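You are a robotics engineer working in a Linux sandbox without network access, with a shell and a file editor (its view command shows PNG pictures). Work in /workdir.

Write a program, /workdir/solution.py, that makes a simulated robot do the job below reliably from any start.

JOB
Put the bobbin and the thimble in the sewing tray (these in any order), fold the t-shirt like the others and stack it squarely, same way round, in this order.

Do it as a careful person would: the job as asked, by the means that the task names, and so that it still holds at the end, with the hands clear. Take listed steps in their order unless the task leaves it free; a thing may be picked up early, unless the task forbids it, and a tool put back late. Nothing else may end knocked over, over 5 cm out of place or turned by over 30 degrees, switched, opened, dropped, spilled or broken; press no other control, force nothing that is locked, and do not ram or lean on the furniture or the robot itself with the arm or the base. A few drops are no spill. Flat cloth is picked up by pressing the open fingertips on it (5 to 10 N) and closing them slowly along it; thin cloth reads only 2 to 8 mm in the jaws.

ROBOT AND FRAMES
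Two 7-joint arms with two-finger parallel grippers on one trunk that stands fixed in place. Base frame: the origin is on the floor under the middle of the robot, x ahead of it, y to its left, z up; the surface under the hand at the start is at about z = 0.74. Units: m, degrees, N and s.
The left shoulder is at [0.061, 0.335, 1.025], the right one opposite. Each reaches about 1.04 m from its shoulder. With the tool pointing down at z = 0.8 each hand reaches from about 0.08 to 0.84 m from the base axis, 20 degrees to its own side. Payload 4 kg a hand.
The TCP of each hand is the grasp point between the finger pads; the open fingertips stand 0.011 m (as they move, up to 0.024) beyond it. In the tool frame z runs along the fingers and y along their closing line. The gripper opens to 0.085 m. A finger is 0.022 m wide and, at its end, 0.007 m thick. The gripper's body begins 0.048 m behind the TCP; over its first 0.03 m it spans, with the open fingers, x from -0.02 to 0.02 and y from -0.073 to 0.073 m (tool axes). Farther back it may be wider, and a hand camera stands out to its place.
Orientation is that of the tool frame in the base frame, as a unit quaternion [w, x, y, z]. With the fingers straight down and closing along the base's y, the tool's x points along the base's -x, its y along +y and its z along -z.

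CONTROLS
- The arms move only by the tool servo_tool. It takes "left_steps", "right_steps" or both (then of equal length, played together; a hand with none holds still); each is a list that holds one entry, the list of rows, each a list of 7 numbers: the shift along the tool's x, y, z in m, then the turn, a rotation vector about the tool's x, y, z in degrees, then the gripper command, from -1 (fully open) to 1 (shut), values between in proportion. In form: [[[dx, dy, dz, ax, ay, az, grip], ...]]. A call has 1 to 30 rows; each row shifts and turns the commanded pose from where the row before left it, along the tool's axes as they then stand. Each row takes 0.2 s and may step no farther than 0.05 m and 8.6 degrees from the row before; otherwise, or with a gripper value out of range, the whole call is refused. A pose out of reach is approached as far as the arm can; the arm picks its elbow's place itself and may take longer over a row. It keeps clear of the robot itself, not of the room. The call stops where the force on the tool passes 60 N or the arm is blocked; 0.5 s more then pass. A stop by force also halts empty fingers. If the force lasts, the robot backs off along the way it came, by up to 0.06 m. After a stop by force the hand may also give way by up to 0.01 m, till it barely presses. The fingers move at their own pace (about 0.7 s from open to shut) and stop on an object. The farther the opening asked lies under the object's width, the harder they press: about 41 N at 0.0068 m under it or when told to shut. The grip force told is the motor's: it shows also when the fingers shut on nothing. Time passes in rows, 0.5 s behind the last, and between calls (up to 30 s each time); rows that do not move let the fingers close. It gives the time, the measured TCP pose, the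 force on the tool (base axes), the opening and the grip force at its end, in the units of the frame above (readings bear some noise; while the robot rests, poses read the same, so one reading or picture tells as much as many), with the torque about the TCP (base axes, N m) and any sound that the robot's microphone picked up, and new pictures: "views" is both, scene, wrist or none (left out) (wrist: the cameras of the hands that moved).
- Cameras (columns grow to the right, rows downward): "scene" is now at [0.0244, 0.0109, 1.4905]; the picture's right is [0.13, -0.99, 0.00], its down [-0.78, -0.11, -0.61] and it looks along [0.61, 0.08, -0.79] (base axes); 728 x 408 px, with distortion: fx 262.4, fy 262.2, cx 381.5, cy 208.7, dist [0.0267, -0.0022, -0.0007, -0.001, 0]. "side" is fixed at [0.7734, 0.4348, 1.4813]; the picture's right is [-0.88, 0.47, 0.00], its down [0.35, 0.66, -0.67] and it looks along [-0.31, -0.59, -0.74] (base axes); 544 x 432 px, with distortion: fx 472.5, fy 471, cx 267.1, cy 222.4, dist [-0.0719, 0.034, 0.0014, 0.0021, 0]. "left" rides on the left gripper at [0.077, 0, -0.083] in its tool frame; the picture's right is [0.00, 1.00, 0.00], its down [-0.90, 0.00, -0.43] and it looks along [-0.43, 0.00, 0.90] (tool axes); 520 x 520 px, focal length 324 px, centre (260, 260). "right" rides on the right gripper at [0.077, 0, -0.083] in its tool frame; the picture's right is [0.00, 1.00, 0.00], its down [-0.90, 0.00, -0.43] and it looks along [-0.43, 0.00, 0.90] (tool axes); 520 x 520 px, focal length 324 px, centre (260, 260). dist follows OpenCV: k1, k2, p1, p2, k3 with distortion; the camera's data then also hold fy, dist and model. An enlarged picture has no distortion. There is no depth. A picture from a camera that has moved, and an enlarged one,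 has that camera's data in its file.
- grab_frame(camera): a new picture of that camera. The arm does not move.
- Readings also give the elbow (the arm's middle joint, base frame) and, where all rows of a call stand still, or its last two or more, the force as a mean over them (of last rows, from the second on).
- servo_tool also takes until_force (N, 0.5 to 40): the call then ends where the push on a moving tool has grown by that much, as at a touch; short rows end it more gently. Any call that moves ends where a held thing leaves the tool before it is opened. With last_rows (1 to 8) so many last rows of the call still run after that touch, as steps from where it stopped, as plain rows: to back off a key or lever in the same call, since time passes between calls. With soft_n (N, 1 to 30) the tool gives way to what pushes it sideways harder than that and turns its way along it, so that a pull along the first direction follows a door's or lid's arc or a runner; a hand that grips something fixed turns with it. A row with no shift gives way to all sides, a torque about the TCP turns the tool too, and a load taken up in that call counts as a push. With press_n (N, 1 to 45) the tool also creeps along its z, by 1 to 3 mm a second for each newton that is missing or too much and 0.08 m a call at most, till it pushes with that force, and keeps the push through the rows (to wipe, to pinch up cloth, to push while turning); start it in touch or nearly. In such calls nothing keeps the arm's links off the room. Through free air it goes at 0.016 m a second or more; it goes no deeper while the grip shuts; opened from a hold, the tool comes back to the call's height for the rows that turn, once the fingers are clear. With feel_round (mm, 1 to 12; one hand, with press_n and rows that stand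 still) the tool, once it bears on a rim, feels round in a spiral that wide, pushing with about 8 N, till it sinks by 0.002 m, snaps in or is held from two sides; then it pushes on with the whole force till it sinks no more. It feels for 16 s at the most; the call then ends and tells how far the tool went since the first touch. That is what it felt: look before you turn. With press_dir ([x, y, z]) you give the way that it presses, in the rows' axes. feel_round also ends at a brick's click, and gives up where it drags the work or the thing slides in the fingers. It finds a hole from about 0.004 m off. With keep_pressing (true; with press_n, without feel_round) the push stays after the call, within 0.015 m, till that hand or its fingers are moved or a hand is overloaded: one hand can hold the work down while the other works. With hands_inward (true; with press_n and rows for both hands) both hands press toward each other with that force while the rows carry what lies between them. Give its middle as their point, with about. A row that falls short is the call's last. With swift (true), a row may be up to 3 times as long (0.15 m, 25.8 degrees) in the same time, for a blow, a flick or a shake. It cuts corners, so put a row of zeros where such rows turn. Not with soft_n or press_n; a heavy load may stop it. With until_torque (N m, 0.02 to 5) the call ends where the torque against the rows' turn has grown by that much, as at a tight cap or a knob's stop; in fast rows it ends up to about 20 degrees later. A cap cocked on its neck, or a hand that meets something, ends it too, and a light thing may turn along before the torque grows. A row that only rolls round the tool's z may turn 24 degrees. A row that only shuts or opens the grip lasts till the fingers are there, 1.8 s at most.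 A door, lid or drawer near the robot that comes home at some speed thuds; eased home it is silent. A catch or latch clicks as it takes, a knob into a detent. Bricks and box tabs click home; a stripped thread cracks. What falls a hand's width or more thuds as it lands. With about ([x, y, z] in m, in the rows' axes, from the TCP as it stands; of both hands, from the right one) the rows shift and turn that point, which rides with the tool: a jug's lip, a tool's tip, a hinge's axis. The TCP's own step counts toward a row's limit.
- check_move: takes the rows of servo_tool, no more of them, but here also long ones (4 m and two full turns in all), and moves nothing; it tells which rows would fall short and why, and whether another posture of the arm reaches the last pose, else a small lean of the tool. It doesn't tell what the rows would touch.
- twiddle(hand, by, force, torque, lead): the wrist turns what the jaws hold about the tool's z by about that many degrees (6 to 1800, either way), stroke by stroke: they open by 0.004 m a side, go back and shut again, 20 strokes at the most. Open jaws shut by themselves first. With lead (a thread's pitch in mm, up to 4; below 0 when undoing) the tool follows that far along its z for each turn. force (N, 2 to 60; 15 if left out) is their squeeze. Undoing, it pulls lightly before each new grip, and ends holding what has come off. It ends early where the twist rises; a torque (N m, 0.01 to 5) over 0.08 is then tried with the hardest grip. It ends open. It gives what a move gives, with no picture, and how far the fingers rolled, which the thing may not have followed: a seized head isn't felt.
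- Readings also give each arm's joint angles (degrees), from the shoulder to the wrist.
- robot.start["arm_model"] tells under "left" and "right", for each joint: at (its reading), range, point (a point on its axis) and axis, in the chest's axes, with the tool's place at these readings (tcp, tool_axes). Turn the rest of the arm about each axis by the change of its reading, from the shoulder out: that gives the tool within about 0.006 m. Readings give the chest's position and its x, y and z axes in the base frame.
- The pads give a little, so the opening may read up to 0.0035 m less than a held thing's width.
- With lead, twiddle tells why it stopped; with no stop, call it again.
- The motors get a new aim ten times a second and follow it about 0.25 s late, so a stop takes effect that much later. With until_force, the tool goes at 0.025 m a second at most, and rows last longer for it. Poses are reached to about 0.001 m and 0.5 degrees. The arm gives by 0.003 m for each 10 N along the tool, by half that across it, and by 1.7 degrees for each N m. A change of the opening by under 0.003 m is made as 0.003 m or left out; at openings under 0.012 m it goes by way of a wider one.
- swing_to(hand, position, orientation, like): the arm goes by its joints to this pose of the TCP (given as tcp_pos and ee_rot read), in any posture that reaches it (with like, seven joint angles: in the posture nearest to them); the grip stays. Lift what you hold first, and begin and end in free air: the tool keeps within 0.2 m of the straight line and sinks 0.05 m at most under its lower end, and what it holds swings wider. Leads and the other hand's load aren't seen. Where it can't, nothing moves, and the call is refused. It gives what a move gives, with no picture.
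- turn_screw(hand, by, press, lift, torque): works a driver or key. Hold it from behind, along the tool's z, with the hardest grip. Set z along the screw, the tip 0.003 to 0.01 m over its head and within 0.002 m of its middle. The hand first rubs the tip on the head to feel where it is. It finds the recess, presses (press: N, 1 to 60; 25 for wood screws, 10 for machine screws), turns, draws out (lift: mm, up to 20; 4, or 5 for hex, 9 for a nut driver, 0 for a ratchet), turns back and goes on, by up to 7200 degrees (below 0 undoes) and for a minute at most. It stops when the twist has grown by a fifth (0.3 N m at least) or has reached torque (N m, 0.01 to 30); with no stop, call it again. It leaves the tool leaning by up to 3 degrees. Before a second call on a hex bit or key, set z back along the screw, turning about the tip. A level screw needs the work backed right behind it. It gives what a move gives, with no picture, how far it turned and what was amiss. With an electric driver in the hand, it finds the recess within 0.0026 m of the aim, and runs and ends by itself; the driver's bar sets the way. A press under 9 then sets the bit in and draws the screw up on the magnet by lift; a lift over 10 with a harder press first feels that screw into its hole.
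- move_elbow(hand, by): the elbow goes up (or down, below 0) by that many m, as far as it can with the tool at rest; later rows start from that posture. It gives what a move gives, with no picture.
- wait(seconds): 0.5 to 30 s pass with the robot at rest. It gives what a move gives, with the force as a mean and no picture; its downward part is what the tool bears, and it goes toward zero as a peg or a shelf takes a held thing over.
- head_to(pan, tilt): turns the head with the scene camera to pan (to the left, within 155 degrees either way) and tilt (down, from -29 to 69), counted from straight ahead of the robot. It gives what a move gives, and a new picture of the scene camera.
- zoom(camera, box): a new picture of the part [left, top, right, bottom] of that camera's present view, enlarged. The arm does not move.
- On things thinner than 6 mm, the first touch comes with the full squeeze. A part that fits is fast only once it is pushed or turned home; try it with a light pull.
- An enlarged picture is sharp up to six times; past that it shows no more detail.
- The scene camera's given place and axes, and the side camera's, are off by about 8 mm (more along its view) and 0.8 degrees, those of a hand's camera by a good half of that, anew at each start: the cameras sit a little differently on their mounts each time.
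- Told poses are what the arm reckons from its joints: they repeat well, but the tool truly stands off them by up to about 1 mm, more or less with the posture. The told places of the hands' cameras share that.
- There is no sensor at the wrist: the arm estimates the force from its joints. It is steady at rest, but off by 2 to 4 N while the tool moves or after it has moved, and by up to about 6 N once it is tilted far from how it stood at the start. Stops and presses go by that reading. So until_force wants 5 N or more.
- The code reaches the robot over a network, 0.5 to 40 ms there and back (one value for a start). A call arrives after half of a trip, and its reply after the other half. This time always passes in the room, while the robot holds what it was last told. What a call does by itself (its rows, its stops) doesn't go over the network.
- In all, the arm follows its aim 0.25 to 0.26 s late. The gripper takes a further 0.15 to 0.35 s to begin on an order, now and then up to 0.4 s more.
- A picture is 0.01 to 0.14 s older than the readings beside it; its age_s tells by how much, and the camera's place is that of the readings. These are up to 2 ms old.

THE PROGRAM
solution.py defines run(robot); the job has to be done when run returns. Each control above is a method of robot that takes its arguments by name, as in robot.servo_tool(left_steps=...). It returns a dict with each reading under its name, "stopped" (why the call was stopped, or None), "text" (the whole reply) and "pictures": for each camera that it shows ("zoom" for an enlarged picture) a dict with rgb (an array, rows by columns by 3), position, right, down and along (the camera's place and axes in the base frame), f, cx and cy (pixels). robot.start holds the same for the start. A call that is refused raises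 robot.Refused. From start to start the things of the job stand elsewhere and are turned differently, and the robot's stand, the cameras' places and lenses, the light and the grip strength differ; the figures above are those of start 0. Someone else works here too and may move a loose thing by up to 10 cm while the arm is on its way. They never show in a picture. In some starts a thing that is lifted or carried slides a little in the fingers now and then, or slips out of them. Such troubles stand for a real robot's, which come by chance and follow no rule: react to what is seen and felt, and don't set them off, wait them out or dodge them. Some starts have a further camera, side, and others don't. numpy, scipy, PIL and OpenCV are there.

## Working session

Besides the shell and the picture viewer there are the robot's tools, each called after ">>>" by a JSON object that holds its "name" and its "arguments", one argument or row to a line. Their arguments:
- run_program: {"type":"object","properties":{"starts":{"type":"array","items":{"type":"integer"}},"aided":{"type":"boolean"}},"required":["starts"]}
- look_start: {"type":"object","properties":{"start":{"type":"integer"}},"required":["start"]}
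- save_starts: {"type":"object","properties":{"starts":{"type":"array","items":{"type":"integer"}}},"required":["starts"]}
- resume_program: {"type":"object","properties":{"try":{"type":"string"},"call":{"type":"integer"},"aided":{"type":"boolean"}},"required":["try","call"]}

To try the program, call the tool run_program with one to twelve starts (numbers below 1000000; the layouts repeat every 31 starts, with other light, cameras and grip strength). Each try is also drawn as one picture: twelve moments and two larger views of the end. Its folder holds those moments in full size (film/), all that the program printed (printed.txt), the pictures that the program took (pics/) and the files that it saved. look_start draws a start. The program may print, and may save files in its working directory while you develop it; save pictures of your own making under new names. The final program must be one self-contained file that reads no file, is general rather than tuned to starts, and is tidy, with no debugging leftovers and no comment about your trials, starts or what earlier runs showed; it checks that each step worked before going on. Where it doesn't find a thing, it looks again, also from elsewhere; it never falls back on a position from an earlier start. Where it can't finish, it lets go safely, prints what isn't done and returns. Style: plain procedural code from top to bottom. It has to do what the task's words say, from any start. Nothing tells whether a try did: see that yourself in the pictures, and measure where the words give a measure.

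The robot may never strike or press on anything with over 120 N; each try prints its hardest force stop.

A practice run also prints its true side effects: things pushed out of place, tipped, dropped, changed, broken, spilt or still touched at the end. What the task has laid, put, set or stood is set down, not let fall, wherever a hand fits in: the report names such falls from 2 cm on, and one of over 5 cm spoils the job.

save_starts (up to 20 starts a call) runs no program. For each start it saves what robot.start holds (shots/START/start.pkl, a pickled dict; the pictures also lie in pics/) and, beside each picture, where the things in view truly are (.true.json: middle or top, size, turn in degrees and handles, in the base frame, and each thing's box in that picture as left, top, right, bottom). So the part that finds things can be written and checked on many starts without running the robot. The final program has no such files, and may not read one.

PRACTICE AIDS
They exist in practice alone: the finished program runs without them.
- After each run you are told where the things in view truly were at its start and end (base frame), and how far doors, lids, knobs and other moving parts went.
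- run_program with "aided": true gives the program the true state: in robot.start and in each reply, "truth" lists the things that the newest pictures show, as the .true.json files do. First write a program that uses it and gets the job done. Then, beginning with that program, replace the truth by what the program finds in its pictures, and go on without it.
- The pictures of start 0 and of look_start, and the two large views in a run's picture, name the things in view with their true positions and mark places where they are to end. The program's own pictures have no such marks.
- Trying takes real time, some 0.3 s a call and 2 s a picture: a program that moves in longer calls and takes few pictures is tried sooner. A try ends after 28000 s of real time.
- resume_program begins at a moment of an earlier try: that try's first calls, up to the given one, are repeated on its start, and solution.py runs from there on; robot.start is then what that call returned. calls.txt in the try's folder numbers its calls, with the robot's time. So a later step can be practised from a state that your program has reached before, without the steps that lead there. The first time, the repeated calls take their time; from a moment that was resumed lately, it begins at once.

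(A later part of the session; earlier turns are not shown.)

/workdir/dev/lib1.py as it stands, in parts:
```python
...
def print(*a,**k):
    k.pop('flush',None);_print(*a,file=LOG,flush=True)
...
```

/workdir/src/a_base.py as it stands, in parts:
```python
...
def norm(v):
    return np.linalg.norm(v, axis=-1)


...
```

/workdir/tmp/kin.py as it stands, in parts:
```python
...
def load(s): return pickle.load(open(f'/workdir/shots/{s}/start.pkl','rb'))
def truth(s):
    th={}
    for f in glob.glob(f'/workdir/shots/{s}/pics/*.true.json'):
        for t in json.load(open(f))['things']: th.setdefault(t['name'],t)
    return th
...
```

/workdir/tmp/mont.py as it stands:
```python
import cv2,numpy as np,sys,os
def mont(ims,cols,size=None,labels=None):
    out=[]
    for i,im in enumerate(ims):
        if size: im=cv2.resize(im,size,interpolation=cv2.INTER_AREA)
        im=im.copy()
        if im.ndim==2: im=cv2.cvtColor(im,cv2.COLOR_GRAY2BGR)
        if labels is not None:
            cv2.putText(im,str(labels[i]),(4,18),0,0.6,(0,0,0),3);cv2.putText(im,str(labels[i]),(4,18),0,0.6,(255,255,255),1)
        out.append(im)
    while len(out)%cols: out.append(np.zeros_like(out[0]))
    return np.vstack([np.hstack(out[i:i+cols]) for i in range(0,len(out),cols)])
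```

```bash
cd /workdir; ls runs/016_start55 runs/016_start55/pics | head -80; cat runs/016_start55/calls.txt | head -80; cat tmp/last.py tmp/v.py
```

```text
runs/016_start55:
calls.txt
film
film.png
h-1_side.png
h1_side.png
h3_side.png
h4_side.png
h5_side.png
log.txt
pics
printed.txt
s0.png
s0_side.png
s2.png
s2_side.png
s3.png
s3_side.png
s4.png
s4_side.png
solution.py

runs/016_start55/pics:
000_left.json
000_left.png
000_right.json
000_right.png
000_scene.json
000_scene.png
000_side.json
000_side.png
033_left.json
033_left.png
033_right.json
033_right.png
034_zoom.json
034_zoom.png
041_zoom.json
041_zoom.png
050_zoom.json
050_zoom.png
053_left.json
053_left.png
053_right.json
053_right.png
054_zoom.json
054_zoom.png
061_zoom.json
061_zoom.png
065_left.json
065_left.png
065_right.json
065_right.png
066_zoom.json
066_zoom.png
074_zoom.json
074_zoom.png
076_zoom.json
076_zoom.png
081_right.json
081_right.png
082_zoom.json
082_zoom.png
1 3.3 s swing_to
2 4.9 s swing_to
3 7.0 s servo_tool
4 8.3 s servo_tool
5 10.3 s servo_tool
6 11.4 s servo_tool
7 12.6 s servo_tool
8 15.3 s servo_tool
9 17.1 s servo_tool
10 20.2 s servo_tool
11 21.3 s servo_tool
12 22.6 s servo_tool
13 24.6 s servo_tool
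14 25.5 s servo_tool
15 31.0 s servo_tool
16 32.1 s servo_tool
17 34.2 s servo_tool
18 35.1 s servo_tool
19 40.6 s servo_tool
20 42.1 s servo_tool
21 44.6 s servo_tool
22 45.5 s servo_tool
23 50.4 s servo_tool
24 51.7 s servo_tool
25 52.8 s servo_tool
26 55.3 s servo_tool
27 55.4 s zoom
28 58.9 s servo_tool
29 59.8 s servo_tool
30 61.5 s servo_tool
31 64.4 s servo_tool
32 64.4 s zoom
33 65.7 s servo_tool
34 66.8 s servo_tool
35 69.0 s servo_tool
36 69.9 s servo_tool
37 72.0 s servo_tool
38 75.0 s servo_tool
39 75.0 s zoom
40 76.3 s servo_tool
41 77.5 s servo_tool
42 79.8 s servo_tool
43 79.9 s zoom
44 82.2 s servo_tool
45 83.1 s servo_tool
46 88.6 s servo_tool
47 92.3 s servo_tool
48 92.3 s zoom
49 93.5 s servo_tool
50 94.6 s servo_tool
51 97.2 s servo_tool
52 97.3 s zoom
53 99.8 s servo_tool
54 103.9 s servo_tool
55 104.8 s servo_tool
56 107.1 s servo_tool
57 108.8 s servo_tool
58 108.8 s zoom
59 112.5 s servo_tool
60 112.5 s zoom
61 115.5 s servo_tool
62 116.8 s servo_tool
63 117.9 s servo_tool
64 121.2 s servo_tool
65 121.2 s zoom
import sys; sys.path.insert(0,'/workdir/tmp')
from mont import *
import glob
# last.py run pattern cols size [index]
idx=int(sys.argv[5]) if len(sys.argv)>5 else -1
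runs=sorted(glob.glob(f'/workdir/runs/{sys.argv[1]}_*'),key=lambda r:int(r.split('start')[-1]))
ims=[];lab=[];sz=int(sys.argv[4])
for r in runs:
  for pat in sys.argv[2].split(','):
    fs=sorted(glob.glob(f'{r}/{pat}.png')+glob.glob(f'{r}/{pat}.jpg'))
    if not fs: 
        ims.append(np.zeros((8,8,3),np.uint8));lab.append('');continue
    im=cv2.imread(fs[max(idx,-len(fs))]);h,w=im.shape[:2];k=sz/max(h,w)
    ims.append(cv2.resize(im,(int(round(w*k)),int(round(h*k))),interpolation=cv2.INTER_AREA));lab.append(r.split('start')[-1]+' '+os.path.basename(fs[max(idx,-len(fs))])[:-4])
H=max(i.shape[0] for i in ims);W=max(i.shape[1] for i in ims)
ims=[cv2.copyMakeBorder(i,0,H-i.shape[0],0,W-i.shape[1],0) for i in ims]
cv2.imwrite('/workdir/tmp/a.png',mont(ims,int(sys.argv[3]),None,lab))
import sys; sys.path.insert(0,'/workdir/tmp')
from mont import *
import glob
# usage: v.py run pattern cols size
run=sorted(glob.glob(f'/workdir/runs/{sys.argv[1]}*'))[-1]
fs=[]
for p in sys.argv[2].split(','): fs+=sorted(glob.glob(f'{run}/{p}.png'))+sorted(glob.glob(f'{run}/{p}.jpg'))
if len(sys.argv)>5: fs=sorted(fs)
cols=int(sys.argv[3]);sz=int(sys.argv[4])
ims=[]
for f in fs:
    im=cv2.imread(f);h,w=im.shape[:2];k=sz/max(h,w)
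    im=cv2.resize(im,(int(round(w*k)),int(round(h*k))),interpolation=cv2.INTER_AREA if k<1 else cv2.INTER_CUBIC);ims.append(im)
H=max(i.shape[0] for i in ims);W=max(i.shape[1] for i in ims)
ims=[cv2.copyMakeBorder(i,0,H-i.shape[0],0,W-i.shape[1],0) for i in ims]
cv2.imwrite('/workdir/tmp/a.png',mont(ims,cols,None,[os.path.basename(f)[:-4] for f in fs]))
```

View /workdir/start0/pics/000_side.png

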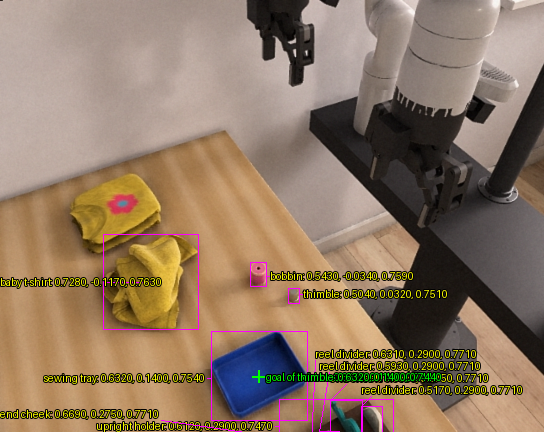

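```bash
cd /workdir; python3 tmp/v.py 016_start55 's0,s0_side,h-1_side,h1_side,s2,s2_side,h3_side,s3,s3_side' 3 480; cat runs/016_start55/log.txt | head -50; cat runs/016_start55/printed.txt
```

```text
variant 1
home right [ -0.   8.  -0.  98.   0.  74. 105.] [ -1.7   8.1  -1.7  98.    0.2  74.  105.2]
home left [ 30.  20.   0.  82.  -0.  78. 140.] [ 30.   20.4  -0.6  81.7   0.3  78.1 139.4]
closed left t=31.0 [ 0.522 -0.083  0.744 -6.092  7.867 -1.108] F [0.0, 0.0, 6.8] open 0.0031 gf 3.9 J [42.8, 53.7, -2.7, 75.7, 9.7, 44.6, 135.3]
closed right t=40.6 [  0.479  -0.239   0.742 -58.31    0.468   0.133] F [-0.5, 2.5, 6.3] open 0.0028 gf 6.5 J [8.1, 40.1, -5.7, 110.1, 7.3, 29.7, 103.0]
s0 t=55 own [[0.541, -0.339, 0.751], [0.3, -0.275, 0.748], [0.285, -0.009, 0.743], [0.678, -0.109, 0.753]] neck [0.501, 0.008, 0.742] top 0.757 open 0.98
fit [ 0.46  -0.146] 75.78582614304108 [[ 0.004 -0.009]
 [-0.006 -0.003]
 [-0.002  0.007]
 [ 0.003  0.005]]
UNSAFE line move(robot,grip={h:w for h in T},**{h:[back(s,high),back(s,0.03),back( [-0.323] {'left': (array([5.7]), np.float64(0.164), array([ 47.,  29., -10.,  59.,  -3.,  29.,  51.]), array([ 57.,  38.,   3., 113.,   6.,  86., 107.])), 'right': (array([-0.3]), np.float64(0.095), array([-16.,  -1., -16., 109.,  -0.,   9.,  44.]), array([ 10.,  30.,  -5., 141.,  17.,  72., 101.]))}
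closed left t=61.5 [ 0.296 -0.013  0.742 75.71   0.211 -0.271] F [1.2, 0.3, 6.5] open 0.0012 gf 26.1 J [57.3, 38.9, 3.0, 112.7, -4.0, 28.2, 52.9]
closed right t=61.5 [   0.31    -0.265    0.742 -104.541    0.05    -0.251] F [1.3, 2.1, 5.5] open 0.0025 gf 26.0 J [11.5, 30.8, -4.1, 141.2, 15.9, 8.4, 44.6]
UNSAFE line move(robot,**{h:arc(here(h),E[h],hk,12,add) for h in T}) [-0.216] {'left': (array([7.1]), np.float64(0.143), array([ 31.,  37.,  -6.,  59., -11.,  31.,  55.]), array([ 55.,  62.,   1., 112.,  -5.,  70.,  75.])), 'right': (array([-0.2]), np.float64(0.138), array([  2.,  28., -10., 129.,  15.,  10.,  45.]), array([ 11.,  33.,  -5., 141.,  16.,  20.,  51.]))}
UNSAFE line move(robot,grip={h:w for h in T},**{h:[back(s,high),back(s,0.03),back( [-2.57] {'left': (array([-2.6]), np.float64(0.145), array([ 29.,  59.,  -6.,  14., -10.,  79.,  73.]), array([30., 79., -4., 50., -8., 88., 75.])), 'right': (array([5.1]), np.float64(0.09), array([ -9.,  25., -16.,  97.,  11.,  37.,  58.]), array([ -6.,  44., -12., 120.,  14.,  47.,  65.]))}
closed left t=72.0 [  0.667  -0.107   0.743  75.538  -3.143 -11.876] F [-0.8, 0.2, 6.5] open 0.0015 gf 25.8 J [29.8, 79.8, -4.8, 16.1, -7.2, 80.8, 74.8]
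closed right t=72.0 [   0.539   -0.325    0.742 -104.129    0.09     0.07 ] F [-0.8, 1.2, 7.2] open 0.0019 gf 25.9 J [-7.8, 44.9, -12.7, 99.2, 14.6, 37.4, 62.9]
UNSAFE line move(robot,**{h:arc(here(h),E[h],hk,12,add) for h in T}) [-0.034] {'left': (array([-0.]), np.float64(0.16), array([30., 44., -4., 24., -6., 26., 52.]), array([55., 75., 10., 97.,  4., 76., 74.])), 'right': (array([2.7]), np.float64(0.094), array([ -7.,  33., -12., 101.,  15.,   3.,  45.]), array([ 15.,  43.,   8., 129.,  23.,  36.,  62.]))}
s2 t=80 own [[0.453, -0.319, 0.76], [0.378, -0.291, 0.758], [0.481, -0.074, 0.747], [0.464, -0.079, 0.763]] neck [0.509, 0.003, 0.742] top 0.774 open 0.59
closed left t=88.6 [  0.495  -0.013   0.742 -14.009  -0.028  -0.227] F [0.0, -1.3, 6.6] open 0.0028 gf 4.1 J [30.0, 51.8, -14.1, 82.5, 14.7, 47.4, 145.1]
s3 t=97 own [[0.469, -0.318, 0.758], [0.373, -0.281, 0.758], [0.428, -0.218, 0.75], [0.45, -0.219, 0.746]] neck [0.433, -0.276, 0.747] top 0.794 open 0.32
JOINTS differ right [ 47.   53.2  17.2  84.3   5.   65.1 -51. ] [ 37.  53.  -1.  84.  19.  67. -63.]
closed right t=107.1 [   0.458   -0.153    0.745 -194.089   -6.712  -26.935] F [1.4, 1.3, 4.2] open 0.0028 gf 26.1 J [46.6, 54.0, 17.2, 85.7, 5.0, 62.7, -51.0]
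end t=121 own [[0.635, -0.322, 0.762], [0.635, -0.342, 0.784], [0.661, -0.47, 0.787], [0.687, -0.33, 0.808]] neck [0.697, -0.436, 0.796] top 0.836 open 0.27
end 121.2 real 514.2789256572723
```

View /workdir/tmp/a.png

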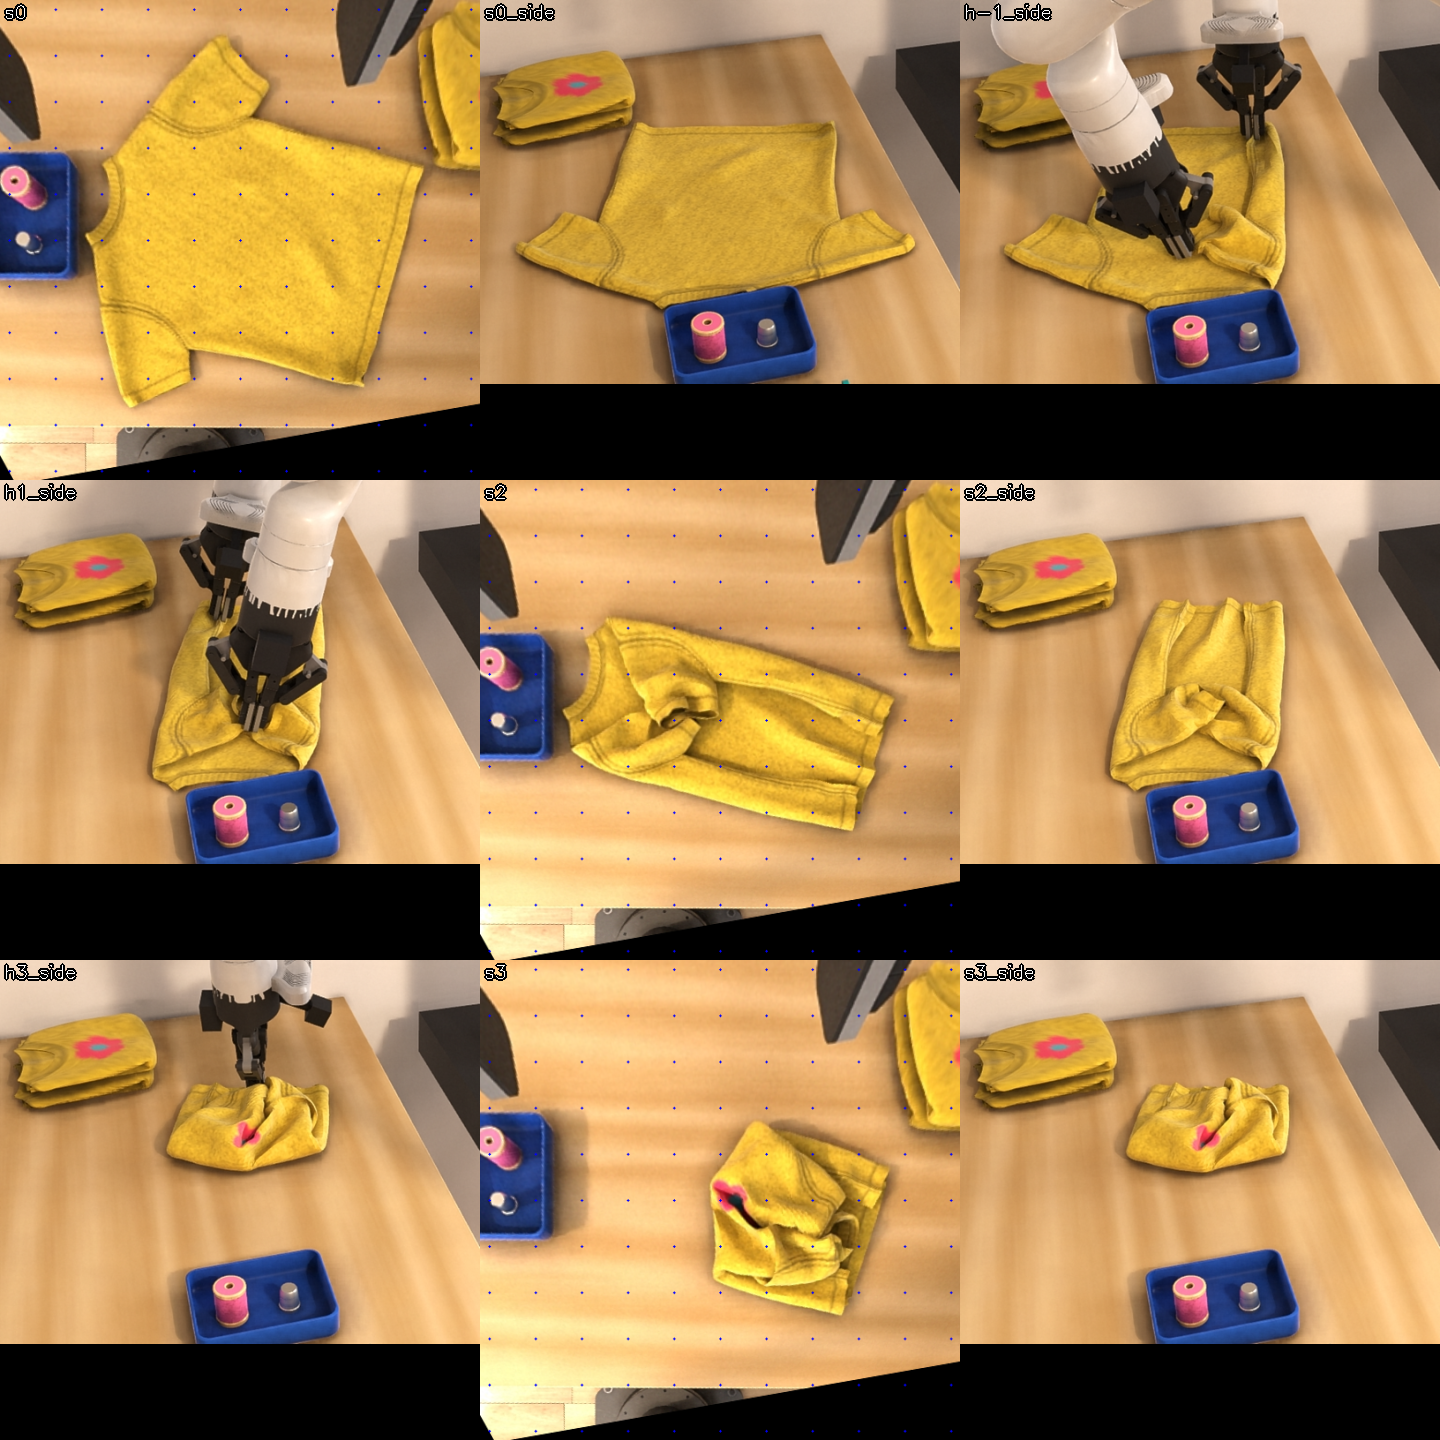

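```bash
cd /workdir; sed -n 1,60p tmp/kin.py; python3 - <<'E'
import sys;sys.path.insert(0,'tmp')
import kin,json
t=kin.truth(24)
for k,v in t.items(): print(k,{a:b for a,b in v.items() if a not in('name',)})
E
ls tmp
```

```text
import pickle,numpy as np,cv2,json,glob
from scipy.spatial.transform import Rotation as Rot
def load(s): return pickle.load(open(f'/workdir/shots/{s}/start.pkl','rb'))
def truth(s):
    th={}
    for f in glob.glob(f'/workdir/shots/{s}/pics/*.true.json'):
        for t in json.load(open(f))['things']: th.setdefault(t['name'],t)
    return th
def fk(m,q,chest=np.array([0,0,1.0245])):
    R=np.eye(3);t=np.zeros(3);pts=[];axs=[]
    for p,a,d in zip(np.array(m['point']),np.array(m['axis']),np.radians(np.array(q)-m['at'])):
        pts.append(R@p+t+chest);axs.append(R@a)
        Q=Rot.from_rotvec(a/np.linalg.norm(a)*d).as_matrix()
        t=R@(p-Q@p)+t;R=R@Q
    return np.array(pts),np.array(axs),R@np.array(m['tcp'])+t+chest,R@np.array(m['tool_axes']).T
def proj(c,P):
    d=np.atleast_2d(P)-c['position'];z=d@c['along'];x=d@c['right']/z;y=d@c['down']/z
    if 'dist' in c:
        k1,k2,p1,p2,k3=c['dist'];r2=x*x+y*y;k=1+k1*r2+k2*r2*r2+k3*r2**3
        x,y=x*k+2*p1*x*y+p2*(r2+2*x*x),y*k+p1*(r2+2*y*y)+2*p2*x*y
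    return np.c_[c['cx']+c['f']*x,c['cy']+c.get('fy',c['f'])*y]
def ortho(c,x0,x1,y0,y1,res,z=0.74):
    xs=np.arange(x1,x0,-res);ys=np.arange(y1,y0,-res)
    X,Y=np.meshgrid(xs,ys,indexing='ij')
    u=proj(c,np.c_[X.ravel(),Y.ravel(),np.full(X.size,z)]).astype(np.float32)
    return cv2.remap(c['rgb'][...,::-1].copy(),u[:,0].reshape(X.shape),u[:,1].reshape(X.shape),cv2.INTER_LINEAR)
def grid(im,x0,x1,y0,y1,res,st=0.1):
    for x in np.arange(np.ceil(x0/st)*st,x1,st):
        r=int((x1-x)/res);cv2.line(im,(0,r),(im.shape[1],r),(255,255,0),1);cv2.putText(im,'%.2f'%x,(0,r-2),0,0.4,(255,255,255),1)
    for y in np.arange(np.ceil(y0/st)*st,y1,st):
        r=int((y1-y)/res);cv2.line(im,(r,0),(r,im.shape[0]),(255,255,0),1);cv2.putText(im,'%.2f'%y,(r+2,12),0,0.4,(255,255,255),1)
    return im
def pic(run,name):
    run=sorted(glob.glob(f'/workdir/runs/{run}*'))[-1]
    c=json.load(open(f'{run}/pics/{name}.json'))
    for k in('position','right','down','along'): c[k]=np.array(c[k])
    c['rgb']=cv2.imread(f'{run}/pics/{name}.png')[...,::-1].copy()
    return c
def ray(c,u):
    d=c['along']+c['right']*(u[0]-c['cx'])/c['f']+c['down']*(u[1]-c['cy'])/c.get('fy',c['f']);return d/np.linalg.norm(d)
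def tri(obs):
    A=np.zeros((3,3));b=np.zeros(3)
    for c,u in obs:
        d=ray(c,u);M=np.eye(3)-np.outer(d,d);A+=M;b+=M@c['position']
    return np.linalg.solve(A,b)
def onz(c,u,z):
    d=ray(c,u);return c['position']+d*(z-c['position'][2])/d[2]
bobbin {'centre': [0.526, -0.02, 0.759], 'size': [0.03, 0.03, 0.038], 'yaw': 74.0, 'tilt': 0, 'foot_top_z': [0.74, 0.778], 'box': [161, 305, 183, 335]}
tee tray {'top': [0.482, 0.09, 0.744], 'size': [0.124, 0.094], 'yaw': 0.0}
thimble {'centre': [0.277, -0.133, 0.751], 'size': [0.02, 0.02, 0.023], 'yaw': -174.0, 'tilt': 0, 'foot_top_z': [0.74, 0.763], 'box': [282, 223, 293, 239]}
baby t-shirt {'centre': [0.555, -0.17, 0.763], 'corners': [[0.463, -0.231, 0.748], [0.621, -0.227, 0.742], [0.619, -0.105, 0.748], [0.512, -0.071, 0.743]], 'top_z': 0.81, 'own_corners': [[0.618, -0.208, 0.775], [0.469, -0.236, 0.742], [0.524, -0.078, 0.741], [0.634, -0.188, 0.767]], 'lies_open': 0.25, 'neck': [0.628, -0.203, 0.742], 'box': [81, 212, 173, 307]}
sewing tray {'centre': [0.482, 0.09, 0.754], 'size': [0.13, 0.1, 0.028], 'yaw': 0.0, 'tilt': 0, 'foot_top_z': [0.74, 0.768], 'box': [171, 325, 277, 419]}
reel divider {'centre': [0.443, 0.24, 0.771], 'size': [0.006, 0.044, 0.054], 'yaw': 0.0, 'tilt': 0, 'foot_top_z': [0.744, 0.798], 'box': [285, 435, 302, 450]}
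end cheek {'centre': [0.405, 0.225, 0.771], 'size': [0.006, 0.074, 0.054], 'yaw': 0.0, 'tilt': 0, 'foot_top_z': [0.744, 0.798], 'box': [301, 402, 331, 450]}
upright holder {'centre': [0.462, 0.24, 0.747], 'size': [0.224, 0.064, 0.014], 'yaw': 0.0, 'tilt': 0, 'foot_top_z': [0.74, 0.754], 'box': [246, 406, 372, 450]}
folded baby t-shirt {'centre': [0.621, -0.421, 0.77], 'size': [0.163, 0.178, 0.02], 'yaw': -85.0, 'tilt': 0, 'foot_top_z': [0.76, 0.78], 'box': [24, 149, 118, 214]}
a.png
b.png
c.png
dry.py
ik.py
kin.py
last.py
m0.png
m1.png
m2.png
m3.png
mont.py
t1.py
t2.py
tab.py
tab2.py
v.py
```

```bash
cd /workdir; cat > tmp/t3.py <<'E'
import sys;sys.path.insert(0,'tmp')
import kin,json,numpy as np,cv2
U=lambda a:np.array([np.cos(np.radians(a)),np.sin(np.radians(a))])
ims=[]
for s in range(31):
    t=kin.truth(s);st=kin.load(s)
    sh=np.array(st['arm_model']['left']['point'][1])+st['chest position']
    p=t.get('folded baby t-shirt');ho=t.get('upright holder');tr=t.get('sewing tray');h=t['baby t-shirt']
    if not p: print(s,'nopile');continue
    c=np.array(p['centre'][:2]);a=(p['yaw']+90+90)%180-90;u=U(a);v=U(a+90)
    d=[np.linalg.norm(np.r_[c+i*0.075*u+j*0.07*v,0.79]-sh) for i,j in((-1,1),(1,1),(-1,-1),(1,-1))]
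    print(s,'pile',c,'dir %.0f'%a,'NL FL NR FR',np.round(d,2),'heap',h['centre'][:2],'tray',tr and tr['centre'][:2],'front %.2f wall %.2f yaw %.0f'%(ho['centre'][0]-0.21,ho['centre'][1]-0.79,ho['yaw']) if ho else '')
print(sh,st['arm_model']['left'])
E
python3 tmp/t3.py
```

```text
0 nopile
1 pile [ 0.507 -0.346] dir 24 NL FL NR FR [0.77 0.8  0.91 0.93] heap [0.579, -0.047] tray [0.532, 0.14] front 0.30 wall -0.50 yaw 0
2 pile [ 0.496 -0.361] dir 4 NL FL NR FR [0.76 0.83 0.88 0.95] heap [0.55, -0.131] tray [0.432, 0.14] front 0.20 wall -0.50 yaw 0
3 pile [ 0.492 -0.349] dir -3 NL FL NR FR [0.75 0.84 0.86 0.94] heap [0.488, -0.17] tray [0.432, 0.14] front 0.20 wall -0.50 yaw 0
4 pile [ 0.609 -0.388] dir -22 NL FL NR FR [0.84 0.97 0.92 1.04] heap [0.703, -0.172] tray [0.632, 0.09] front 0.40 wall -0.55 yaw 0
5 pile [ 0.601 -0.376] dir 3 NL FL NR FR [0.83 0.91 0.94 1.02] heap [0.574, -0.179] tray [0.482, 0.09] front 0.25 wall -0.55 yaw 0
6 pile [ 0.78  -0.457] dir 14 NL FL NR FR [1.   1.07 1.12 1.19] heap [0.715, -0.252] tray [0.632, 0.04] front 0.40 wall -0.60 yaw 0
7 pile [ 0.556 -0.402] dir 15 NL FL NR FR [0.83 0.88 0.96 1.01] heap [0.593, -0.136] tray [0.582, 0.09] front 0.35 wall -0.55 yaw 0
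8 pile [ 0.698 -0.453] dir -2 NL FL NR FR [0.94 1.04 1.05 1.14] heap [0.751, -0.216] tray [0.682, 0.04] front 0.45 wall -0.60 yaw 0
9 pile [ 0.617 -0.396] dir 2 NL FL NR FR [0.85 0.94 0.97 1.05] heap [0.693, -0.075] tray [0.582, 0.14] front 0.35 wall -0.50 yaw 0
10 pile [ 0.65  -0.601] dir 34 NL FL NR FR [1.07 1.06 1.2  1.2 ] heap [0.596, -0.386] tray [0.528, -0.16] front 0.35 wall -0.75 yaw 0
11 pile [ 0.573 -0.333] dir -27 NL FL NR FR [0.78 0.92 0.84 0.97] heap [0.539, -0.112] tray [0.532, 0.14] front 0.30 wall -0.50 yaw 0
12 pile [ 0.633 -0.424] dir -17 NL FL NR FR [0.88 1.   0.96 1.08] heap [0.654, -0.223] tray [0.632, 0.04] front 0.40 wall -0.60 yaw 0
13 pile [ 0.48  -0.372] dir 17 NL FL NR FR [0.77 0.81 0.91 0.94] heap [0.516, -0.136] tray [0.296, 0.017] front 0.20 wall -0.50 yaw 0
14 nopile
15 nopile
16 pile [ 0.544 -0.496] dir 26 NL FL NR FR [0.92 0.93 1.05 1.06] heap [0.677, -0.275] tray [0.582, -0.01] front 0.35 wall -0.65 yaw 0
17 pile [ 0.654 -0.332] dir 28 NL FL NR FR [0.84 0.88 0.98 1.01] heap [0.558, -0.14] tray [0.532, 0.14] front 0.30 wall -0.50 yaw 0
18 pile [ 0.544 -0.389] dir -10 NL FL NR FR [0.8  0.91 0.91 1.  ] heap [0.607, -0.162] tray [0.46, 0.06] front 0.30 wall -0.55 yaw 0
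19 pile [ 0.453 -0.436] dir -2 NL FL NR FR [0.8  0.88 0.93 0.99] heap [0.557, -0.185] tray [0.482, 0.09] front 0.25 wall -0.55 yaw 0
20 pile [ 0.452 -0.389] dir 15 NL FL NR FR [0.78 0.81 0.91 0.94] heap [0.54, -0.131] tray [0.482, 0.09] front 0.25 wall -0.55 yaw 0
21 pile [ 0.533 -0.379] dir -26 NL FL NR FR [0.79 0.92 0.87 0.99] heap [0.571, -0.199] tray [0.482, 0.09] front 0.25 wall -0.55 yaw 0
22 pile [ 0.56  -0.446] dir 28 NL FL NR FR [0.89 0.9  1.02 1.03] heap [0.743, -0.249] tray [0.632, 0.04] front 0.40 wall -0.60 yaw 0
23 pile [ 0.667 -0.395] dir -31 NL FL NR FR [0.89 1.03 0.94 1.07] heap [0.731, -0.208] tray [0.514, 0.072] front 0.40 wall -0.55 yaw 0
24 pile [ 0.621 -0.421] dir 5 NL FL NR FR [0.87 0.95 0.99 1.07] heap [0.555, -0.17] tray [0.482, 0.09] front 0.25 wall -0.55 yaw 0
25 pile [ 0.58  -0.339] dir 24 NL FL NR FR [0.8  0.84 0.94 0.97] heap [0.705, -0.128] tray [0.632, 0.14] front 0.40 wall -0.50 yaw 0
26 pile [ 0.505 -0.335] dir 39 NL FL NR FR [0.78 0.77 0.91 0.9 ] heap [0.612, -0.065] tray [0.532, 0.14] front 0.30 wall -0.50 yaw 0
27 pile [ 0.653 -0.345] dir -13 NL FL NR FR [0.83 0.96 0.92 1.03] heap [0.721, -0.152] tray [0.632, 0.14] front 0.40 wall -0.50 yaw 0
28 pile [ 0.589 -0.487] dir -21 NL FL NR FR [0.9  1.03 0.99 1.1 ] heap [0.578, -0.232] tray [0.482, -0.01] front 0.25 wall -0.65 yaw 0
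29 pile [ 0.596 -0.312] dir -8 NL FL NR FR [0.77 0.89 0.87 0.97] heap [0.541, -0.134] tray [0.532, 0.14] front 0.30 wall -0.50 yaw 0
30 pile [ 0.702 -0.35 ] dir 11 NL FL NR FR [0.87 0.95 0.99 1.07] heap [0.634, -0.157] tray [0.515, 0.064] front 0.40 wall -0.50 yaw 0
[0.0593 0.3353 1.0247] {'at': [-6.67, 28.61, -38.52, 81.53, 17.89, 76.03, 147.22], 'range': [[-175.0, 175.0], [-126.0, 126.0], [-175.0, 175.0], [2.0, 145.0], [-175.0, 175.0], [-117.0, 117.0], [-175.0, 175.0]], 'point': [[0.06, 0.33, -0.1284], [0.0594, 0.3353, 0.0], [0.1587, 0.3534, 0.1847], [0.2558, 0.3597, 0.3713], [0.4231, 0.245, 0.3229], [0.5095, 0.1892, 0.2974], [0.5094, 0.189, 0.1299]], 'axis': [[0.0, 0.0, -1.0], [-0.1161, 0.9932, 0.0], [0.4755, 0.0556, 0.8779], [0.4522, 0.8406, -0.2982], [0.8164, -0.5248, -0.2412], [0.5407, 0.8412, -0.0001], [0.0002, -0.0002, -1.0]], 'slides': [False, False, False, False, False, False, False], 'tcp': [0.5095, 0.189, -0.0121], 'tool_axes': [[-1.0, -0.0008, -0.0002], [-0.0008, 1.0, -0.0002], [0.0002, -0.0002, -1.0]]}
```

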